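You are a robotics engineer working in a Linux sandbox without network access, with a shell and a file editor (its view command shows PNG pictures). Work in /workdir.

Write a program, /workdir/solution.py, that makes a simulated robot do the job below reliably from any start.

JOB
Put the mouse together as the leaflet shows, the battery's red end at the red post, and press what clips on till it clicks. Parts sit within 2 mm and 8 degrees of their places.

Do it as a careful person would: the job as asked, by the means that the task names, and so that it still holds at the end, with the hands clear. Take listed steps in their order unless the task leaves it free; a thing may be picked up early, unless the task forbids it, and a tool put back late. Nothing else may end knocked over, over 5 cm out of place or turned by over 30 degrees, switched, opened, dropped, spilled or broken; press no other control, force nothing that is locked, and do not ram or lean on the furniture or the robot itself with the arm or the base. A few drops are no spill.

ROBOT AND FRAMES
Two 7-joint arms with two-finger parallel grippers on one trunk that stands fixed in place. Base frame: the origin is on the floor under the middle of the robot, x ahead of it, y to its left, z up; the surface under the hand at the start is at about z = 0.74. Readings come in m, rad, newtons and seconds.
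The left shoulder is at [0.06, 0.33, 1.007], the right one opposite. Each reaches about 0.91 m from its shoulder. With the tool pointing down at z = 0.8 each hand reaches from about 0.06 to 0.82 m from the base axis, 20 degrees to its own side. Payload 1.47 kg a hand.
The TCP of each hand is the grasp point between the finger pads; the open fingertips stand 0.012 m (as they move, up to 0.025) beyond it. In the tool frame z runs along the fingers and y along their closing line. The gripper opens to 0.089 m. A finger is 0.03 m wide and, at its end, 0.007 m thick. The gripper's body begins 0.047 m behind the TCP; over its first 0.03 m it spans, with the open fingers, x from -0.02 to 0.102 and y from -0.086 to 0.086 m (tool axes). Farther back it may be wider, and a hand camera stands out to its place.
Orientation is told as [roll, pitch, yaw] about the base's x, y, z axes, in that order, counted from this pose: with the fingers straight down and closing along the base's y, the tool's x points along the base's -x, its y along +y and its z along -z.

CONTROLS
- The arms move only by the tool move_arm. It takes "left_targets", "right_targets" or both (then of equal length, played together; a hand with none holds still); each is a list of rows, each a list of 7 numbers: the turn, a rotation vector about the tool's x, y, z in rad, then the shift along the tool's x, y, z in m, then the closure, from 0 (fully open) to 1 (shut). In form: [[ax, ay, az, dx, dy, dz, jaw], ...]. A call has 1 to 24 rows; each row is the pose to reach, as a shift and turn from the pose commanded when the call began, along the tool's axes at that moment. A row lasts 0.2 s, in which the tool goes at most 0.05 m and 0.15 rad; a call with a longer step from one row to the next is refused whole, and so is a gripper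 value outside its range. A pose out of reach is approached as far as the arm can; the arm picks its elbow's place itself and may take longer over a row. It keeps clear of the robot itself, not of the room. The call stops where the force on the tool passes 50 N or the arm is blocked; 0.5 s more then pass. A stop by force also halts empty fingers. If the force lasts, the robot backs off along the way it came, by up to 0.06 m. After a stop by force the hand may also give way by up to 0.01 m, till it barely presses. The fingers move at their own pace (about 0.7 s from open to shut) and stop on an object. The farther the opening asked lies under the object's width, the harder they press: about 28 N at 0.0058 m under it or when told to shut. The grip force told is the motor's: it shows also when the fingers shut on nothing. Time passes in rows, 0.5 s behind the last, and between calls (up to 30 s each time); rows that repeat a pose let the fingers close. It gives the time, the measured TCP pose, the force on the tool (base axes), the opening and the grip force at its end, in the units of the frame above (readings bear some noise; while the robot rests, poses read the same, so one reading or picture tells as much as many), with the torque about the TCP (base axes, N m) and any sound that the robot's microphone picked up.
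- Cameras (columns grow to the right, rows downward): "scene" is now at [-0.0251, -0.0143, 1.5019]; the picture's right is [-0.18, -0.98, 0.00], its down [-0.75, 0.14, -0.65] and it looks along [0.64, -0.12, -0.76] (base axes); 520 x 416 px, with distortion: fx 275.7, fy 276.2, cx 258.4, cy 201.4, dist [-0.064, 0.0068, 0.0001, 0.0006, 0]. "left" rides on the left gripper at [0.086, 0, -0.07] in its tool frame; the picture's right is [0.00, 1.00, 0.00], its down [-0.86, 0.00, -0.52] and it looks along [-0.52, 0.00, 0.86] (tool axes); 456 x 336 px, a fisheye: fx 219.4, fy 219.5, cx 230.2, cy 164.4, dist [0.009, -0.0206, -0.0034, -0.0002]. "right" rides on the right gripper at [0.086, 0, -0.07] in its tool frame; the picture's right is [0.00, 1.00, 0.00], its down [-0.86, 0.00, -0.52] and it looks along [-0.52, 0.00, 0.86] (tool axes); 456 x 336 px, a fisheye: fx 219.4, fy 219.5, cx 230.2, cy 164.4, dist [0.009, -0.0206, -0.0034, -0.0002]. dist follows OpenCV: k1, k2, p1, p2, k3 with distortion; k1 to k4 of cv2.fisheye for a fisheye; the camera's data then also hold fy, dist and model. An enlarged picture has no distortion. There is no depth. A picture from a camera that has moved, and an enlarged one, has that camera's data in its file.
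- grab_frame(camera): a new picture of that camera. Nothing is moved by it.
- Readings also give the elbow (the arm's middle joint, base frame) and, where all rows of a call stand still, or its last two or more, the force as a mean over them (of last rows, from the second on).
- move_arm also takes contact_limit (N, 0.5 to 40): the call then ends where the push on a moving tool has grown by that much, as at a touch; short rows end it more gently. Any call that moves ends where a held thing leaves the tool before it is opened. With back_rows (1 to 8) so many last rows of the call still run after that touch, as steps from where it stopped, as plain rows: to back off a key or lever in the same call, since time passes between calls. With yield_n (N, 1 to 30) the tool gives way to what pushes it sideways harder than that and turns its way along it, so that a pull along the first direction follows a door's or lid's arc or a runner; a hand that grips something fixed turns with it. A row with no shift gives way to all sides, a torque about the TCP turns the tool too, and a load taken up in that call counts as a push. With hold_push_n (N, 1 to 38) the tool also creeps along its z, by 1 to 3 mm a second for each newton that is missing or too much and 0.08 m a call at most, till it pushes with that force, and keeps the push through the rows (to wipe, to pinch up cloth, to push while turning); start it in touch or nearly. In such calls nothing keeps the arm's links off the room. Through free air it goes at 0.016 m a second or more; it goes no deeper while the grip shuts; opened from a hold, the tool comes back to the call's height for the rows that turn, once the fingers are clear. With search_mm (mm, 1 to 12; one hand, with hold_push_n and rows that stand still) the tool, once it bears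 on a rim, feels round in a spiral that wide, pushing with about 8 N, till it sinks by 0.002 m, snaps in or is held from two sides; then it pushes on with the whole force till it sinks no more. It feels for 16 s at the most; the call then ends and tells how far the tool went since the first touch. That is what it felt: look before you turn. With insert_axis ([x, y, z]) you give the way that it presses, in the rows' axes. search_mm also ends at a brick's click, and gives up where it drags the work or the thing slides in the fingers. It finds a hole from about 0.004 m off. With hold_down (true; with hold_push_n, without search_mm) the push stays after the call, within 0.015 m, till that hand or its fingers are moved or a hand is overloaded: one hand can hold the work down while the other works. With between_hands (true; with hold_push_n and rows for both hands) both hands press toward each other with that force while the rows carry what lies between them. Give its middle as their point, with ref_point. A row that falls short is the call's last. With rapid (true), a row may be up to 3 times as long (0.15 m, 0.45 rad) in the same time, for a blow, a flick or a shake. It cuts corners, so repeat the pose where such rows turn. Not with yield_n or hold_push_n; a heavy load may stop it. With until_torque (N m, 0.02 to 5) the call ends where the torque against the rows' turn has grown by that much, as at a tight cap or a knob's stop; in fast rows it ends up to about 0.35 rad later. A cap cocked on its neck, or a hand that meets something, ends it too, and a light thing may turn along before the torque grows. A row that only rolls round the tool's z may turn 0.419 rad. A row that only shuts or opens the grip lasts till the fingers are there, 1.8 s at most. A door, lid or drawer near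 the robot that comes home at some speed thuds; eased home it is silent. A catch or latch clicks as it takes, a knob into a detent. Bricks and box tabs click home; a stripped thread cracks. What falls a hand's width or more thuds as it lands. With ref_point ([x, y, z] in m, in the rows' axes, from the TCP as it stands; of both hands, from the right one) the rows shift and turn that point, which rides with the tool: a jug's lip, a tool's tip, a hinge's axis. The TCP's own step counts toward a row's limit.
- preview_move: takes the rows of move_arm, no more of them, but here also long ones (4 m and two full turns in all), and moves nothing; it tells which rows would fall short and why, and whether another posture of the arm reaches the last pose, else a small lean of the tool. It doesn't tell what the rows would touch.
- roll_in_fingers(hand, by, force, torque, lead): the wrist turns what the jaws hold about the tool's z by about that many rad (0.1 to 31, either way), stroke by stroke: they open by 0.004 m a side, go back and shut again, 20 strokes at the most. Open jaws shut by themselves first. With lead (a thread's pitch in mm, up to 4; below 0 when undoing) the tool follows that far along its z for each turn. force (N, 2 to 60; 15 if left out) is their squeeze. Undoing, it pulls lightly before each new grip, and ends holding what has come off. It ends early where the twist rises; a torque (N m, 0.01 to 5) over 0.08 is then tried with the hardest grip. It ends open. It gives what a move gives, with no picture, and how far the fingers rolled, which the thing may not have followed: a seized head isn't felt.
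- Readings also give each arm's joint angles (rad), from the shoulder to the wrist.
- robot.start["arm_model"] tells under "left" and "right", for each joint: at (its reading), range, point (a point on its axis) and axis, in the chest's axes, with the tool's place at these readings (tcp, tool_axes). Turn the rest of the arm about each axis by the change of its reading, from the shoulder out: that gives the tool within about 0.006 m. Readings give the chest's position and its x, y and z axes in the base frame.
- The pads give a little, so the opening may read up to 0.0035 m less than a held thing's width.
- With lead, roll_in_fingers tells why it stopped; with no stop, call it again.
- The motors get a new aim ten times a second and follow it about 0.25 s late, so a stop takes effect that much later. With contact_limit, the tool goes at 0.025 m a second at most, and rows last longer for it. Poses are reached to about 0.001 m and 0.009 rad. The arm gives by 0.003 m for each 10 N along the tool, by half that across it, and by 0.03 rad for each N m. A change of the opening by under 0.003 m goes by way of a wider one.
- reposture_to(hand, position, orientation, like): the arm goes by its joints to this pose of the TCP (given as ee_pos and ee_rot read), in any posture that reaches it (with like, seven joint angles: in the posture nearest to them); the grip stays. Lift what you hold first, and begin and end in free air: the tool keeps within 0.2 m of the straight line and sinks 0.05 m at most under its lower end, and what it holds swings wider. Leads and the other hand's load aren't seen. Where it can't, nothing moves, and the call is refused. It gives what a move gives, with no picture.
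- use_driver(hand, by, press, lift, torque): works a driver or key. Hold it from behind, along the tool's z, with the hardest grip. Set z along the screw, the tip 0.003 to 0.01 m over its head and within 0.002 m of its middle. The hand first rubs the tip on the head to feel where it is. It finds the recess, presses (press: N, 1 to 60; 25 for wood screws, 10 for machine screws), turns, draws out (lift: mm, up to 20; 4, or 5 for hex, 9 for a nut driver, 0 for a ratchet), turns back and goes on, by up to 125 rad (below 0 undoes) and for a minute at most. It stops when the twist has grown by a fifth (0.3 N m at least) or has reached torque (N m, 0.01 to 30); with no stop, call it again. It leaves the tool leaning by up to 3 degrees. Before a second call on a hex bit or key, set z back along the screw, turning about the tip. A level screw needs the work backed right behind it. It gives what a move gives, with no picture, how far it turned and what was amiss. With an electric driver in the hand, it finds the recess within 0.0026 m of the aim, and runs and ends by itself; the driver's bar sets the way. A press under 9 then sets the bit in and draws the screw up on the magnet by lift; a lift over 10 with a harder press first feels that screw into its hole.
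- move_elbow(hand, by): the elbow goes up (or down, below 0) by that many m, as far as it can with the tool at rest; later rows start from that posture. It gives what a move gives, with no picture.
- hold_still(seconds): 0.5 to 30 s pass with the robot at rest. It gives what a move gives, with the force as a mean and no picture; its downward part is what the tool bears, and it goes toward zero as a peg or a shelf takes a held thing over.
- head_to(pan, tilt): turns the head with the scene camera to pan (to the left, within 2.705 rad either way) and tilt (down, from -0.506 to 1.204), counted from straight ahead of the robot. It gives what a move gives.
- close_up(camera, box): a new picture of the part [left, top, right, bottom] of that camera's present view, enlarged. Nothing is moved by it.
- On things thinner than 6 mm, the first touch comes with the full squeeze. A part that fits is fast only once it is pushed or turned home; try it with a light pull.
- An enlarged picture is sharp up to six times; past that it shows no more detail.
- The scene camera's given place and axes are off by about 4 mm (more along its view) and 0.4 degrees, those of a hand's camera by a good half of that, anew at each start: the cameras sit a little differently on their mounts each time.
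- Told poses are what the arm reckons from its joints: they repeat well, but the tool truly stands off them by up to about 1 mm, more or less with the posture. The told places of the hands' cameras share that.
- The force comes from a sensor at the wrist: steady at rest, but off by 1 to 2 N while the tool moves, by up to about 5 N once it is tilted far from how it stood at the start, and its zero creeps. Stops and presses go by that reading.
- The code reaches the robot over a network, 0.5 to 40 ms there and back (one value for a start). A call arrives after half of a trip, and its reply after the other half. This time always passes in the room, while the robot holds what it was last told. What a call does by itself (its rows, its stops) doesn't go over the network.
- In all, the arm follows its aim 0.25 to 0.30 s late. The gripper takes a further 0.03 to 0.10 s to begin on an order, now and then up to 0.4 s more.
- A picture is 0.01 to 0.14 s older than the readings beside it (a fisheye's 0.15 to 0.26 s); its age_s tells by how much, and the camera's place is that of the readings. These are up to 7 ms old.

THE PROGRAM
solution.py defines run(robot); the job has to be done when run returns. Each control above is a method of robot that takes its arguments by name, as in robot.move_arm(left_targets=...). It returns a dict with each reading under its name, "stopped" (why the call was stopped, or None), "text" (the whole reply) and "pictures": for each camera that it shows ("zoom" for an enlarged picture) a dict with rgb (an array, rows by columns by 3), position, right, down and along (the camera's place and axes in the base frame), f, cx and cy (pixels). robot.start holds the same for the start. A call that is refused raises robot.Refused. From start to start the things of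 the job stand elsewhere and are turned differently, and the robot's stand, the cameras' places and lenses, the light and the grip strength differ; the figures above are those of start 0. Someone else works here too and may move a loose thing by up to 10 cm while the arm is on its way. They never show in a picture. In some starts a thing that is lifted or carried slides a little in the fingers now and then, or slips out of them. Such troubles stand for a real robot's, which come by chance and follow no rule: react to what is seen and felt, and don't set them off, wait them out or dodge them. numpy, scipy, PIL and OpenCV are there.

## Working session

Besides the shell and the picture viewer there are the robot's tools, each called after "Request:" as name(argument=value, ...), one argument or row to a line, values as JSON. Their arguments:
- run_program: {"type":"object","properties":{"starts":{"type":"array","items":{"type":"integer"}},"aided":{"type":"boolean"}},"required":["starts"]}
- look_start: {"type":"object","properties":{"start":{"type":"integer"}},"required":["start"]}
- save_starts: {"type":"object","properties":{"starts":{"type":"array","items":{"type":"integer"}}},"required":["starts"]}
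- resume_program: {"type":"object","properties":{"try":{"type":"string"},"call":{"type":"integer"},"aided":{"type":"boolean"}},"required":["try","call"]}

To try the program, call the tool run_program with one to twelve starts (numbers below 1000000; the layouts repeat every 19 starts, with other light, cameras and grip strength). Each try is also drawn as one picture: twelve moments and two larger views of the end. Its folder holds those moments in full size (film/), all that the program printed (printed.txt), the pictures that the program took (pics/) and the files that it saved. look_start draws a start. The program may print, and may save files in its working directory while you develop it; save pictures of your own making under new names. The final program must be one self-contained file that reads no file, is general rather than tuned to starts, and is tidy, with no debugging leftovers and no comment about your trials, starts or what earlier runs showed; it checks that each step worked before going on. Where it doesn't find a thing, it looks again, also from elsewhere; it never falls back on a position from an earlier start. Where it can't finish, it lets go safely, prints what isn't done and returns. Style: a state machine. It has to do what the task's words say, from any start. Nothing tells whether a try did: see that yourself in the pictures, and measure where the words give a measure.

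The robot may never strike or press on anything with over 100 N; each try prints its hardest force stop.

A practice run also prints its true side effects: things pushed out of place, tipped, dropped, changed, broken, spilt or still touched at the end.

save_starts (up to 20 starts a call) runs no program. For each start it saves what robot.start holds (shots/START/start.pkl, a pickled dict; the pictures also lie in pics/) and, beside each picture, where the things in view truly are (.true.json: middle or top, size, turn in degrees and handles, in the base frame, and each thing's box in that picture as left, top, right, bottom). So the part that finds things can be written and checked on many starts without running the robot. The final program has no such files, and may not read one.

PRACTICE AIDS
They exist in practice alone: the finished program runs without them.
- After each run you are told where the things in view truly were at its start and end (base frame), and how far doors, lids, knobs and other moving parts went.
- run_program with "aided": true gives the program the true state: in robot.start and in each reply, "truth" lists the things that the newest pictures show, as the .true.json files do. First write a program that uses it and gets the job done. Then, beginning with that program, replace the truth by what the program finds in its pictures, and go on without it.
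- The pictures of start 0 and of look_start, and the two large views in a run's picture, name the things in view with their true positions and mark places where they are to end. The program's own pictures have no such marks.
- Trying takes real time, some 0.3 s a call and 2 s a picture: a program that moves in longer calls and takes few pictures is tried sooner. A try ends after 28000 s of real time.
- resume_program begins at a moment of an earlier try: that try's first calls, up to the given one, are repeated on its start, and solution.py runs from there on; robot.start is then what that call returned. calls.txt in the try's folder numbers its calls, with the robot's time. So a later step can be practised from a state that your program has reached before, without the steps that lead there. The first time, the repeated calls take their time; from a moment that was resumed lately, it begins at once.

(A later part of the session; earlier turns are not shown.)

View /workdir/pics/m.png

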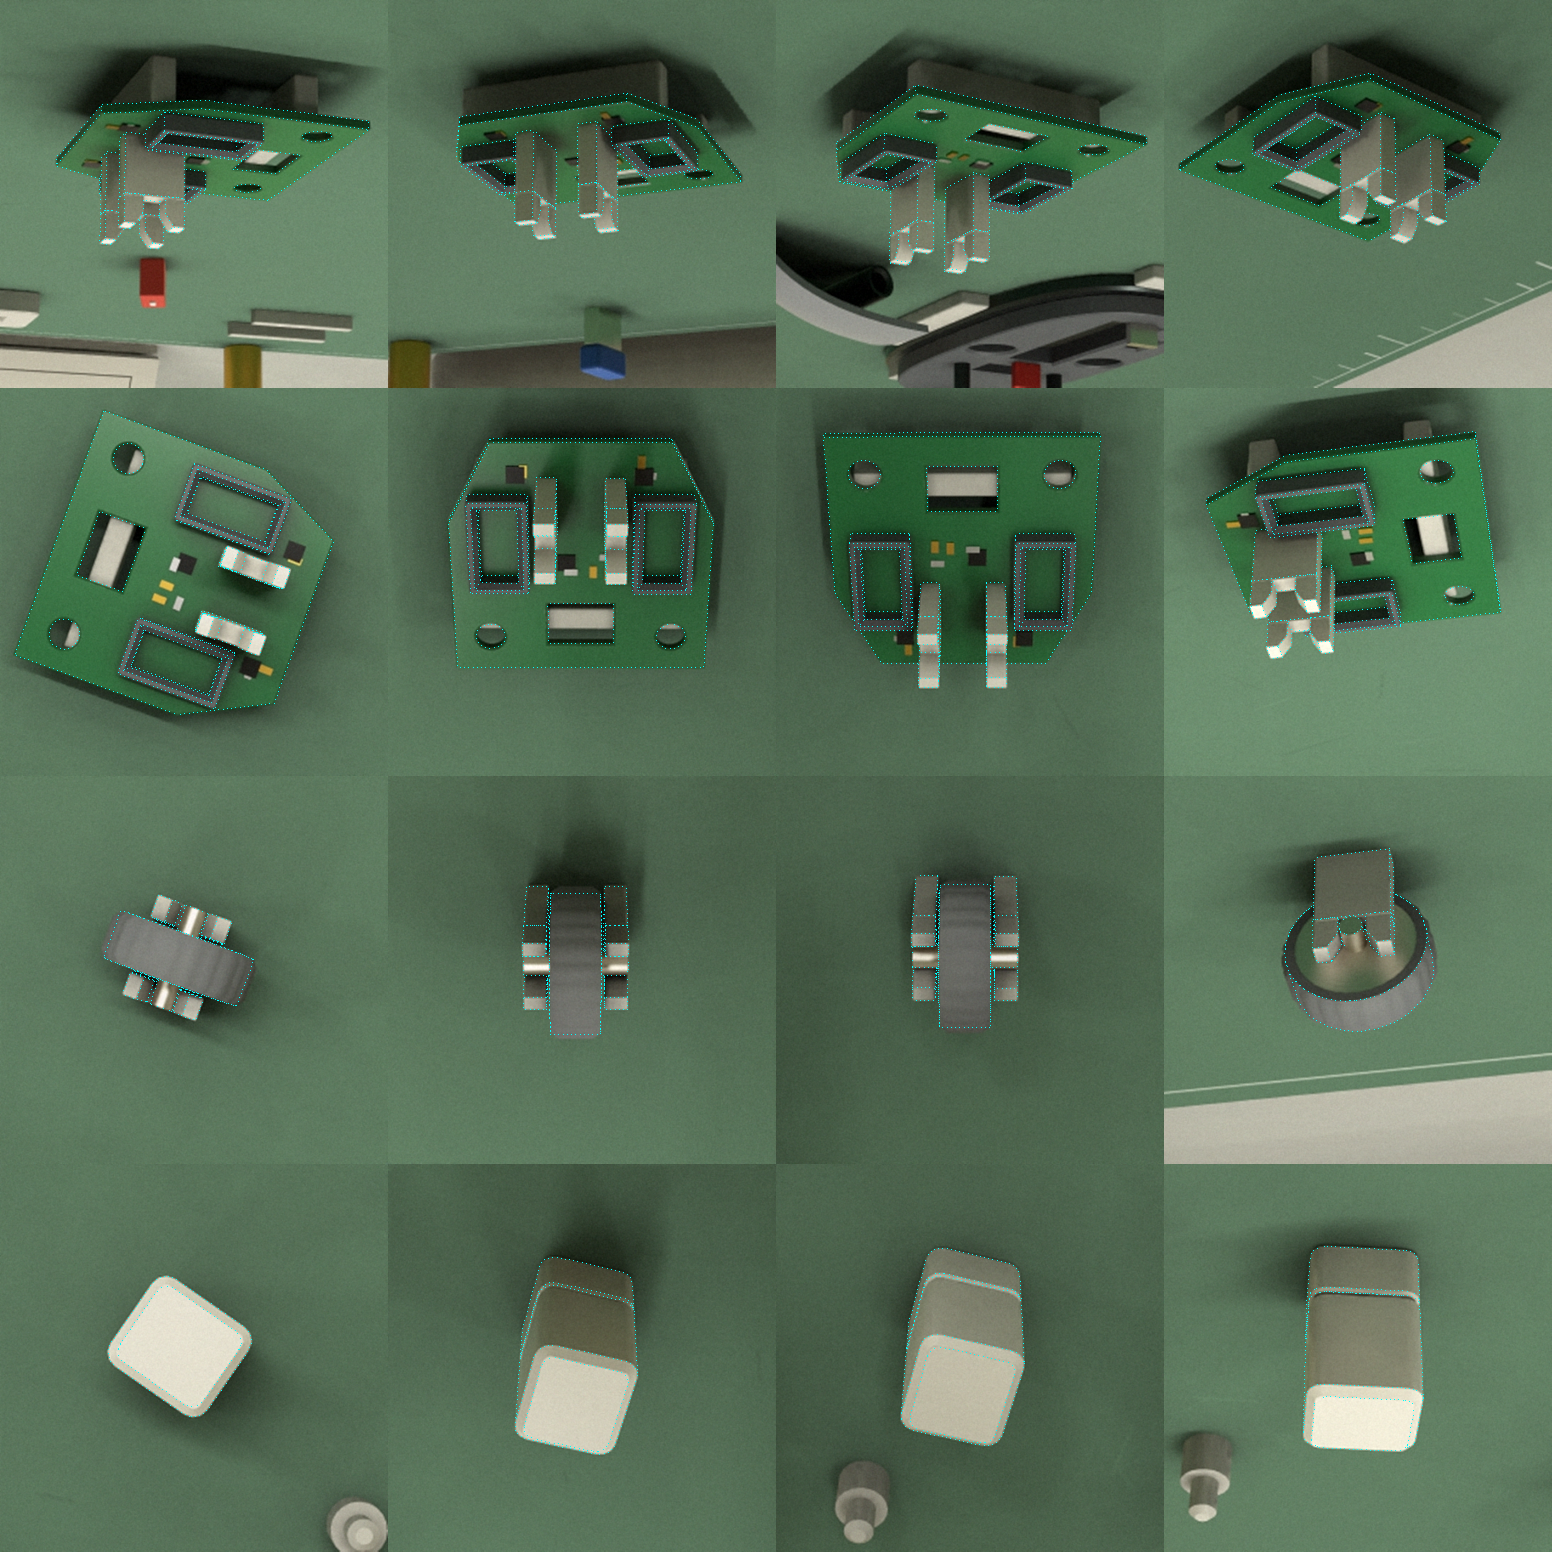

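```bash
cd /workdir && ls -la . dev src runs shots | head -120
```

```text
.:
total 48
drwxr-xr-x  8 agent agent 4096 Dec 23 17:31 .
drwxr-xr-x 22 root  root  4096 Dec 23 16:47 ..
drwxr-xr-x  2 agent agent 4096 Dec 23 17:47 dev
drwxr-xr-x  2 agent agent 4096 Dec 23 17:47 pics
drwxr-xr-x 11 agent agent 4096 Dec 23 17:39 runs
drwxr-xr-x 21 agent agent 4096 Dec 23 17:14 shots
-rw-r--r--  1 agent agent 8870 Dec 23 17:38 solution.py
drwxr-xr-x  2 agent agent 4096 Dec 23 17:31 src
drwxr-xr-x  3 agent agent 4096 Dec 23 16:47 start0
-rw-r--r--  1 agent agent  691 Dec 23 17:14 tools_truth.py

dev:
total 92
drwxr-xr-x 2 agent agent 4096 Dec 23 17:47 .
drwxr-xr-x 8 agent agent 4096 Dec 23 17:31 ..
-rw-r--r-- 1 agent agent  518 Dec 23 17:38 an7.py
-rw-r--r-- 1 agent agent 1481 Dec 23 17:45 base.pkl
-rw-r--r-- 1 agent agent  424 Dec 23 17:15 e1.py
-rw-r--r-- 1 agent agent  897 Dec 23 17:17 e2.py
-rw-r--r-- 1 agent agent  996 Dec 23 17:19 e3.py
-rw-r--r-- 1 agent agent  825 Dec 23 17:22 e4.py
-rw-r--r-- 1 agent agent  849 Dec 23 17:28 e5.py
-rw-r--r-- 1 agent agent 1292 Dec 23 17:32 e6.py
-rw-r--r-- 1 agent agent  664 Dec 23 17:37 e7.py
-rw-r--r-- 1 agent agent 2225 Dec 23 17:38 e8.py
-rw-r--r-- 1 agent agent 2327 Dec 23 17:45 fit_base.py
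-rw-r--r-- 1 agent agent 3106 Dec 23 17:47 fit_parts.py
-rw-r--r-- 1 agent agent  686 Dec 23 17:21 lm.py
-rwxr-xr-x 1 agent agent   65 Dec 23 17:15 mk.sh
-rw-r--r-- 1 agent agent  578 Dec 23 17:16 mont.py
-rw-r--r-- 1 agent agent 1039 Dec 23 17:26 rect.py
-rw-r--r-- 1 agent agent 5914 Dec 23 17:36 vis0.py
-rw-r--r-- 1 agent agent 6645 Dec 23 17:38 xlib.py

runs:
total 44
drwxr-xr-x 11 agent agent 4096 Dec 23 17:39 .
drwxr-xr-x  8 agent agent 4096 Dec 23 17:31 ..
drwxr-xr-x  4 agent agent 4096 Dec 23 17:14 002_start0
drwxr-xr-x  4 agent agent 4096 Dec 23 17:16 003_start0
drwxr-xr-x  4 agent agent 4096 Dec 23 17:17 004_start0
drwxr-xr-x  4 agent agent 4096 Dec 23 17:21 005_start0
drwxr-xr-x  4 agent agent 4096 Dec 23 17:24 006_start0
drwxr-xr-x  4 agent agent 4096 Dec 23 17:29 007_start0
drwxr-xr-x  4 agent agent 4096 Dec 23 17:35 008_start0
drwxr-xr-x  4 agent agent 4096 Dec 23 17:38 009_start0
drwxr-xr-x  4 agent agent 4096 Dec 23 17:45 010_start0

shots:
total 84
drwxr-xr-x 21 agent agent 4096 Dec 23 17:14 .
drwxr-xr-x  8 agent agent 4096 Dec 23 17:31 ..
drwxr-xr-x  3 agent agent 4096 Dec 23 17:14 0
drwxr-xr-x  3 agent agent 4096 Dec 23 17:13 1
drwxr-xr-x  3 agent agent 4096 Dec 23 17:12 10
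drwxr-xr-x  3 agent agent 4096 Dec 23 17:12 11
drwxr-xr-x  3 agent agent 4096 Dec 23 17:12 12
drwxr-xr-x  3 agent agent 4096 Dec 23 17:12 13
drwxr-xr-x  3 agent agent 4096 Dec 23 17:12 14
drwxr-xr-x  3 agent agent 4096 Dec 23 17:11 15
drwxr-xr-x  3 agent agent 4096 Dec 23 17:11 16
drwxr-xr-x  3 agent agent 4096 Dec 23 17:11 17
drwxr-xr-x  3 agent agent 4096 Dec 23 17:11 18
drwxr-xr-x  3 agent agent 4096 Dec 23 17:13 2
drwxr-xr-x  3 agent agent 4096 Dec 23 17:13 3
drwxr-xr-x  3 agent agent 4096 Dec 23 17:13 4
drwxr-xr-x  3 agent agent 4096 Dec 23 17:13 5
drwxr-xr-x  3 agent agent 4096 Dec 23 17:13 6
drwxr-xr-x  3 agent agent 4096 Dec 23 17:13 7
drwxr-xr-x  3 agent agent 4096 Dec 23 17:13 8
drwxr-xr-x  3 agent agent 4096 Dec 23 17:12 9

src:
total 20
drwxr-xr-x 2 agent agent 4096 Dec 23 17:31 .
drwxr-xr-x 8 agent agent 4096 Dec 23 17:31 ..
-rw-r--r-- 1 agent agent 8459 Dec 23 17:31 a_geometry.py
```

```bash
cd /workdir && cat dev/xlib.py && cat src/a_geometry.py
```

```text
import numpy as np, pickle, cv2, time
from scipy.spatial.transform import Rotation as Rot
R0=np.diag([-1.,1.,-1.])
CAMP=np.array([0.086,0,-0.07])
CAMR=np.array([[0,1,0],[-0.8559,0,-0.5172],[-0.5172,0,0.8559]]).T
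def rz(a): return Rot.from_rotvec([0,0,a]).as_matrix()
def ry(a): return Rot.from_rotvec([0,a,0]).as_matrix()
def rx(a): return Rot.from_rotvec([a,0,0]).as_matrix()
def rpy2R(r): return Rot.from_euler('xyz',r).as_matrix()@R0
def R2rpy(R): return Rot.from_matrix(R@R0).as_euler('xyz')
def down(yaw,pitch=0.,roll=0.): return rz(yaw)@ry(pitch)@rx(roll)@R0
D=np.radians
class X:
    def __init__(s,robot):
        s.r=robot; s.last=robot.start; s.jaw={'left':0.,'right':0.}
        for h in s.jaw:
            s.jaw[h]=1.0 if robot.start[h+'_finger_force']>1 else float(np.clip(1-robot.start[h+'_opening']/0.0887,0,1))
        s.cmd={h:s.pose(h) for h in s.jaw}
        s.log=[]
    def pose(s,h): return np.array(s.last[h+'_ee_pos']),rpy2R(s.last[h+'_ee_rot'])
    def go(s,h,p=None,R=None,jaw=None,step=0.04,astep=0.13,hold=0,resync=False,**kw):
        if resync: s.cmd[h]=s.pose(h)
        p0,Ra=s.cmd[h]
        p=p0 if p is None else np.array(p,float); R=Ra if R is None else R
        if jaw is not None: s.jaw[h]=jaw
        rv=Rot.from_matrix(Ra.T@R).as_rotvec()
        n=int(max(1,np.ceil(np.linalg.norm(p-p0)/step),np.ceil(np.linalg.norm(rv)/astep)))
        way=[(p0+(p-p0)*k/n,Ra@Rot.from_rotvec(rv*k/n).as_matrix()) for k in range(1,n+1)]
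        way+= [way[-1]]*hold
        while way:
            pc,Rc=s.cmd[h]; part,way=way[:24],way[24:]
            rows=[[*Rot.from_matrix(Rc.T@Rk).as_rotvec(),*(Rc.T@(pk-pc)),s.jaw[h]] for pk,Rk in part]
            s.last=s.r.move_arm(**{h+'_targets':[[float(v) for v in r] for r in rows]},**kw)
            s.cmd[h]=part[-1]
            if s.last['stopped'] or kw.get('hold_push_n'):
                if s.last['stopped']: print('stopped',s.last['stopped'])
                s.cmd[h]=s.pose(h); break
        return s.last
    def rep(s,h,p,R,like=None):
        kw={} if like is None else {'like':list(like)}
        s.last=s.r.reposture_to(hand=h,position=[float(v) for v in p],orientation=[float(v) for v in R2rpy(R)],**kw)
        s.cmd[h]=(np.array(p,float),R); return s.last
    def say(s,h,tag=''):
        l=s.last; p,R=s.pose(h)
        print(tag,'t',l['clock'],'pos',l[h+'_ee_pos'],'rot',np.round(np.degrees(l[h+'_ee_rot']),1),'err',np.round(1000*(p-s.cmd[h][0]),1),'F',l[h+'_ft_force'],'open',l[h+'_opening'],'ff',l[h+'_finger_force'],'q',l[h+'_joint angles'],{k:l[k] for k in l if 'sound' in k or 'hear' in k})
    def lookpose(s,target,dist,R):
        Rc=R@CAMR
        return np.array(target)-Rc[:,2]*dist-R@CAMP
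    def zoom(s,h,u=230,v=164,z=6,tag=None):
        w,hh=456/z/2,336/z/2
        r=s.r.close_up(camera=h,box=[u-w,v-hh,u+w,v+hh])
        s.log.append(dict(tag=tag,hand=h,pic=r['pictures']['zoom'],pose=s.pose(h),truth=r.get('truth')))
        return r
    def save(s,name='log.pkl'): pickle.dump(s.log,open(name,'wb'))
def fish_px(pic,P):
    d=np.array(P)-pic['position']; c=np.array([d@pic['right'],d@pic['down'],d@pic['along']])
    r=np.hypot(c[0],c[1]); th=np.arctan2(r,c[2]); k=pic['dist']
    td=th*(1+k[0]*th**2+k[1]*th**4+k[2]*th**6+k[3]*th**8)
    return pic['cx']+pic['f']*td*c[0]/max(r,1e-9), pic['cy']+pic['fy']*td*c[1]/max(r,1e-9)
def zoom_at(x,h,P,size,tag=None):
    p,R=x.pose(h); Rc=R@CAMR; pic=dict(x.intr[h]); pic.update(position=p+R@CAMP,right=Rc[:,0],down=Rc[:,1],along=Rc[:,2])
    u,v=fish_px(pic,P); w=max(size/np.linalg.norm(P-pic['position'])*pic['f']/2,20)
    r=x.r.close_up(camera=h,box=[float(u-w),float(v-w),float(u+w),float(v+w)])
    x.log.append(dict(tag=tag,hand=h,pic=r['pictures']['zoom'],pose=x.pose(h),truth=r.get('truth'),text=r['text']))
    return r
def skew(a): return np.array([[0,-a[2],a[1]],[a[2],0,-a[0]],[-a[1],a[0],0]])
class Arm:
    def __init__(s,start,h):
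        m=start['arm_model'][h]; s.at=np.array(m['at']); s.lim=np.array(m['range'])
        C=np.array(start['chest axes']).T; c=np.array(start['chest position'])
        s.pt=np.array(m['point'])@C.T+c; ax=np.array(m['axis'])@C.T; s.ax=ax/np.linalg.norm(ax,axis=1)[:,None]
        s.tcp=C@np.array(m['tcp'])+c; s.R=Rot.from_matrix(C@np.array(m['tool_axes']).T).as_matrix()
        s.K=[skew(a) for a in s.ax]; s.K2=[k@k for k in s.K]
    def fk(s,q):
        R=np.eye(3); t=np.zeros(3); P=[];A=[]
        for i in range(7):
            P.append(R@s.pt[i]+t); A.append(R@s.ax[i]); d=q[i]-s.at[i]
            Ri=np.eye(3)+np.sin(d)*s.K[i]+(1-np.cos(d))*s.K2[i]
            t=t+R@(s.pt[i]-Ri@s.pt[i]); R=R@Ri
        return R@s.tcp+t,R@s.R,np.array(P),np.array(A)
    def ik(s,p,R,q,n=60):
        q=np.array(q,float)
        for _ in range(n):
            pp,RR,P,A=s.fk(q)
            e=np.r_[p-pp,0.25*Rot.from_matrix(R@RR.T).as_rotvec()]
            if np.linalg.norm(e)<2e-4: return q,np.linalg.norm(e)
            J=np.vstack([np.cross(A,pp-P).T,0.25*A.T])
            dq=J.T@np.linalg.solve(J@J.T+2e-4*np.eye(6),e)
            q=np.clip(q+dq*min(1,0.4/np.abs(dq).max()),s.lim[:,0],s.lim[:,1])
        return q,np.linalg.norm(e)
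SH={'left':np.array([0.06,0.33,1.007]),'right':np.array([0.06,-0.33,1.007])}
def wrap(a): return (a+np.pi)%(2*np.pi)-np.pi
def solve(x,h,p,R):
    a=x.arm[h]; az=np.arctan2(p[1]-SH[h][1],p[0]-SH[h][0]); sg=1 if h=='right' else -1
    yaw=np.arctan2(-R[1,0],-R[0,0])
    best=None
    for s7 in (1,-1):
        q0=[sg*az,0.7,0,1.5,0,0.9,np.clip(s7*wrap(yaw-az+np.pi),-3,3)]
        q,e=a.ik(p,R,q0)
        c=e*1e4*(e>3e-4)+np.abs(q-q0)[[0,2,4]].sum()
        if best is None or c<best[0]: best=(c,q,e)
    return best[1],best[2]
def goto(x,h,p,R):
    q,e=solve(x,h,p,R)
    if e>1e-3: print('unreach',p,e); return False
    x.rep(h,p,R,like=q); return True
def setup(robot):
    x=X(robot); x.intr={h:robot.start['pictures'][h] for h in ('left','right')} if 'scene' in robot.start.get('pictures',{}) else {h:dict(f=219.4,fy=219.5,cx=230.2,cy=164.4,dist=[0.009,-0.0206,-0.0034,-0.0002]) for h in ('left','right')}
    if 'arm_model' in robot.start: x.arm={h:Arm(robot.start,h) for h in ('left','right')}
    return x
def fly(x,h,p,R):
    p0,Ra=x.cmd[h]
    if Rot.from_matrix(Ra.T@R).magnitude()>0.9:
        if p0[2]<0.93: x.go(h,[p0[0]-0.02,p0[1],0.93])
        if not goto(x,h,np.array([min(p[0],0.62),p[1],max(p[2],0.93)]),R): return False
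    x.go(h,p,R,hold=1); x.last=x.r.hold_still(seconds=1.0); return np.linalg.norm(x.pose(h)[0]-p)<0.004
def own(x,h,box,tag):
    r=x.r.close_up(camera=h,box=box); x.log.append(dict(tag=tag,hand=h,pic=r['pictures']['zoom'],pose=x.pose(h),open=x.last[h+'_opening']))
"""Assembles the wireless mouse of the leaflet with two arms.

Every part is found with the hand cameras by fitting its shape to the edges of
several enlarged pictures.  A planner picks a grip that clears the neighbours
both where the part lies and where it belongs; a part that lies the wrong way up
or out of reach is set down and taken again first.  A state machine runs the
steps, and each step is checked before the next begins.

Lengths are in millimetres, except in the calls to the robot.
"""
import itertools

import cv2
import numpy as np
from scipy.spatial import ConvexHull
from scipy.spatial.transform import Rotation

# ---------------------------------------------------------------- geometry

DEG = np.pi / 180
EX, EY, EZ = np.eye(3)


def unit(v):
    v = np.asarray(v, float)
    return v / np.maximum(np.linalg.norm(v, axis=-1, keepdims=True), 1e-12)


def wrap(angle):
    return (angle + np.pi) % (2 * np.pi) - np.pi


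def rot(vector):
    return cv2.Rodrigues(np.asarray(vector, float))[0]


def rotvec(matrix):
    return Rotation.from_matrix(matrix[:3, :3]).as_rotvec()


def angle_of(matrix):
    return np.arccos(np.clip((np.trace(matrix[:3, :3]) - 1) / 2, -1, 1))


def frame(rotation=None, origin=(0, 0, 0)):
    pose = np.eye(4)
    if rotation is not None:
        pose[:3, :3] = rotation
    pose[:3, 3] = origin
    return pose


def shift(x=0., y=0., z=0.):
    return frame(None, (x, y, z))


def turn(axis, angle):
    return frame(rot(np.asarray(axis, float) * angle))


def inverse(pose):
    return frame(pose[:3, :3].T, -pose[:3, :3].T @ pose[:3, 3])


def apply(pose, points):
    return np.asarray(points, float) @ pose[:3, :3].T + pose[:3, 3]


def moved(pose, by):
    return shift(*by) @ pose


def twisted(pose, vector, about):
    """The pose turned by a rotation vector about a point."""
    about = np.asarray(about, float)
    return shift(*about) @ frame(rot(vector)) @ shift(*-about) @ pose


def blend(a, b, share):
    return frame(rot(share * rotvec(b @ inverse(a))) @ a[:3, :3], a[:3, 3] + share * (b[:3, 3] - a[:3, 3]))


def turn_between(a, b):
    """The shortest rotation vector that takes direction a to direction b."""
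    a, b = unit(a), unit(b)
    axis = np.cross(a, b)
    if np.linalg.norm(axis) < 1e-9 and a @ b < 0:
        axis = np.cross(a, EX if abs(a[0]) < 0.9 else EY)
    return unit(axis) * np.arccos(np.clip(a @ b, -1, 1))


# ---------------------------------------------------------------- meshes

def ring(outline, z):
    return np.c_[outline, np.full(len(outline), z)]


def circle(radius, x=0., y=0., count=32):
    a = np.arange(count) * 2 * np.pi / count
    return np.c_[x + radius * np.cos(a), y + radius * np.sin(a)]


def oblong(half_x, half_y, x=0., y=0., corner=0.):
    signs = np.array([[1, 1], [-1, 1], [-1, -1], [1, -1]])
    if not corner:
        return signs * [half_x, half_y] + [x, y]
    arcs = [(k + np.linspace(0, 1, 5)) * np.pi / 2 for k in range(4)]
    return np.vstack([s * [half_x - corner, half_y - corner] + corner * np.c_[np.cos(a), np.sin(a)]
                      for s, a in zip(signs, arcs)]) + [x, y]


def loft(rings, paints=0, caps=None, pose=None):
    """A closed surface through rings of equal point count: (points, triangles, paint of each triangle)."""
    n, bands = len(rings[0]), len(rings) - 1
    paints = np.broadcast_to(paints, bands)
    caps = (paints[0], paints[-1]) if caps is None else caps
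    i = np.arange(n)
    j = (i + 1) % n
    triangles, paint = [], []
    for k in range(bands):
        a, b = k * n, (k + 1) * n
        triangles += [np.c_[a + i, a + j, b + j], np.c_[a + i, b + j, b + i]]
        paint += [paints[k]] * (2 * n)
    m = np.arange(1, n // 2 + 1)
    cap = np.vstack([np.c_[m - 1, m, n - m], np.c_[m, n - m - 1, n - m]])
    cap = cap[(cap[:, 0] < cap[:, 1]) & (cap[:, 1] < cap[:, 2])]
    triangles += [cap[:, ::-1], cap + bands * n]
    paint += [caps[0]] * len(cap) + [caps[1]] * len(cap)
    points, triangles = np.vstack(rings), np.vstack(triangles)
    if pose is not None:
        points = apply(pose, points)
    if np.linalg.det(points[triangles]).sum() < 0:
        triangles = triangles[:, ::-1]
    return points, triangles, np.array(paint)


def prism(outline, low, high, paint=0, pose=None):
    return loft([ring(outline, low), ring(outline, high)], paint, pose=pose)


def block(x0, x1, y0, y1, z0, z1, paint=0):
    return prism(oblong(abs(x1 - x0) / 2, abs(y1 - y0) / 2, (x0 + x1) / 2, (y0 + y1) / 2), z0, z1, paint)


class Mesh:
    """Closed surfaces, and loops drawn on them, with the edges that a picture may show."""

    def __init__(self, surfaces, loops=(), mute=()):
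        points, triangles, paints, count = [], [], [], 0
        for p, t, paint in surfaces:
            points.append(p)
            triangles.append(t + count)
            paints.append(paint)
            count += len(p)
        self.triangles, self.paint = np.vstack(triangles), np.concatenate(paints)
        ends = self.triangles[:, [0, 1, 1, 2, 2, 0]].reshape(-1, 2)
        order = np.argsort(ends.min(1) * count + ends.max(1), kind='stable')
        edges, sides = ends[order[::2]], order.reshape(-1, 2) // 3
        drawn = []
        for loop in loops:
            i = count + np.arange(len(loop))
            drawn.append(np.c_[i, np.roll(i, -1)])
            points.append(loop)
            count += len(loop)
        self.points = np.vstack(points).astype(float)
        a, b, c = self.points[self.triangles].transpose(1, 0, 2)
        self.normals = unit(np.cross(b - a, c - a))
        keep = ~np.isin(self.paint[sides], mute).any(1)
        self.edges, self.sides = edges[keep], sides[keep]
        bend = (self.normals[self.sides[:, 0]] * self.normals[self.sides[:, 1]]).sum(1)
        self.crease = (bend < np.cos(35 * DEG)) | (self.paint[self.sides[:, 0]] != self.paint[self.sides[:, 1]])
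        self.drawn = np.vstack(drawn) if drawn else np.zeros((0, 2), int)
        self.centre = (self.points.min(0) + self.points.max(0)) / 2
        self.radius = np.linalg.norm(self.points - self.centre, axis=1).max()
        self.hull = self.points[ConvexHull(self.points).vertices]

    def facing(self, eye):
        return ((eye - self.points[self.triangles[:, 0]]) * self.normals).sum(1) > 0

    def hides(self, points, eye, slack=0.4):
        """Which points lie behind the mesh as seen from the eye (all in the mesh's frame)."""
        hidden = np.zeros(len(points), bool)
        if not len(points):
            return hidden
        axes = rot(turn_between(EZ, points.mean(0) - eye))
        p, q = (self.points - eye) @ axes, (points - eye) @ axes
        faces = self.triangles[self.facing(eye) & (p[self.triangles, 2].min(1) > 1)]
        corner = (p[:, :2] / np.maximum(p[:, 2:], 1))[faces]
        ray = q[:, :2] / q[:, 2:]
        low, high = corner.min(1), corner.max(1)
        i, f = np.nonzero((ray[:, :1] >= low[:, 0]) & (ray[:, :1] <= high[:, 0])
                          & (ray[:, 1:] >= low[:, 1]) & (ray[:, 1:] <= high[:, 1]))
        d = corner[f] - ray[i, None]
        share = d[:, [1, 2, 0], 0] * d[:, [2, 0, 1], 1] - d[:, [1, 2, 0], 1] * d[:, [2, 0, 1], 0]
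        total = share.sum(1, keepdims=True)
        share = share / np.where(np.abs(total) < 1e-14, 1e-14, total)
        depth = 1 / np.maximum((share / p[faces[f], 2]).sum(1), 1e-9)
        hidden[i[(share > 0).all(1) & (depth < q[i, 2] - slack)]] = True
        return hidden

    def outline(self, eye, spacing):
        """Evenly spread points on the edges seen from the eye: (end indices, share along, is a rim)."""
        front = self.facing(eye)[self.sides]
        rim = front[:, 0] != front[:, 1]
        shown = rim | (self.crease & front[:, 0])
        ends = np.where(front[:, :1], self.edges, self.edges[:, ::-1])
        ends, rim = np.vstack([ends[shown], self.drawn]), np.r_[rim[shown], np.zeros(len(self.drawn), bool)]
        rays = unit(self.points[ends] - eye)
        length = np.linalg.norm(rays[:, 1] - rays[:, 0], axis=1)
        reach = np.cumsum(length)
        at = np.arange(spacing / 2, reach[-1], spacing)
        k = np.searchsorted(reach, at)
        ends, share, rim = ends[k], 1 - (reach[k] - at) / length[k], rim[k]
        seen = ~self.hides(self.along(ends, share), eye)
        return ends[seen], share[seen], rim[seen]

    def along(self, ends, share):
        a, b = self.points[ends[:, 0]], self.points[ends[:, 1]]
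        return a + share[:, None] * (b - a)
```

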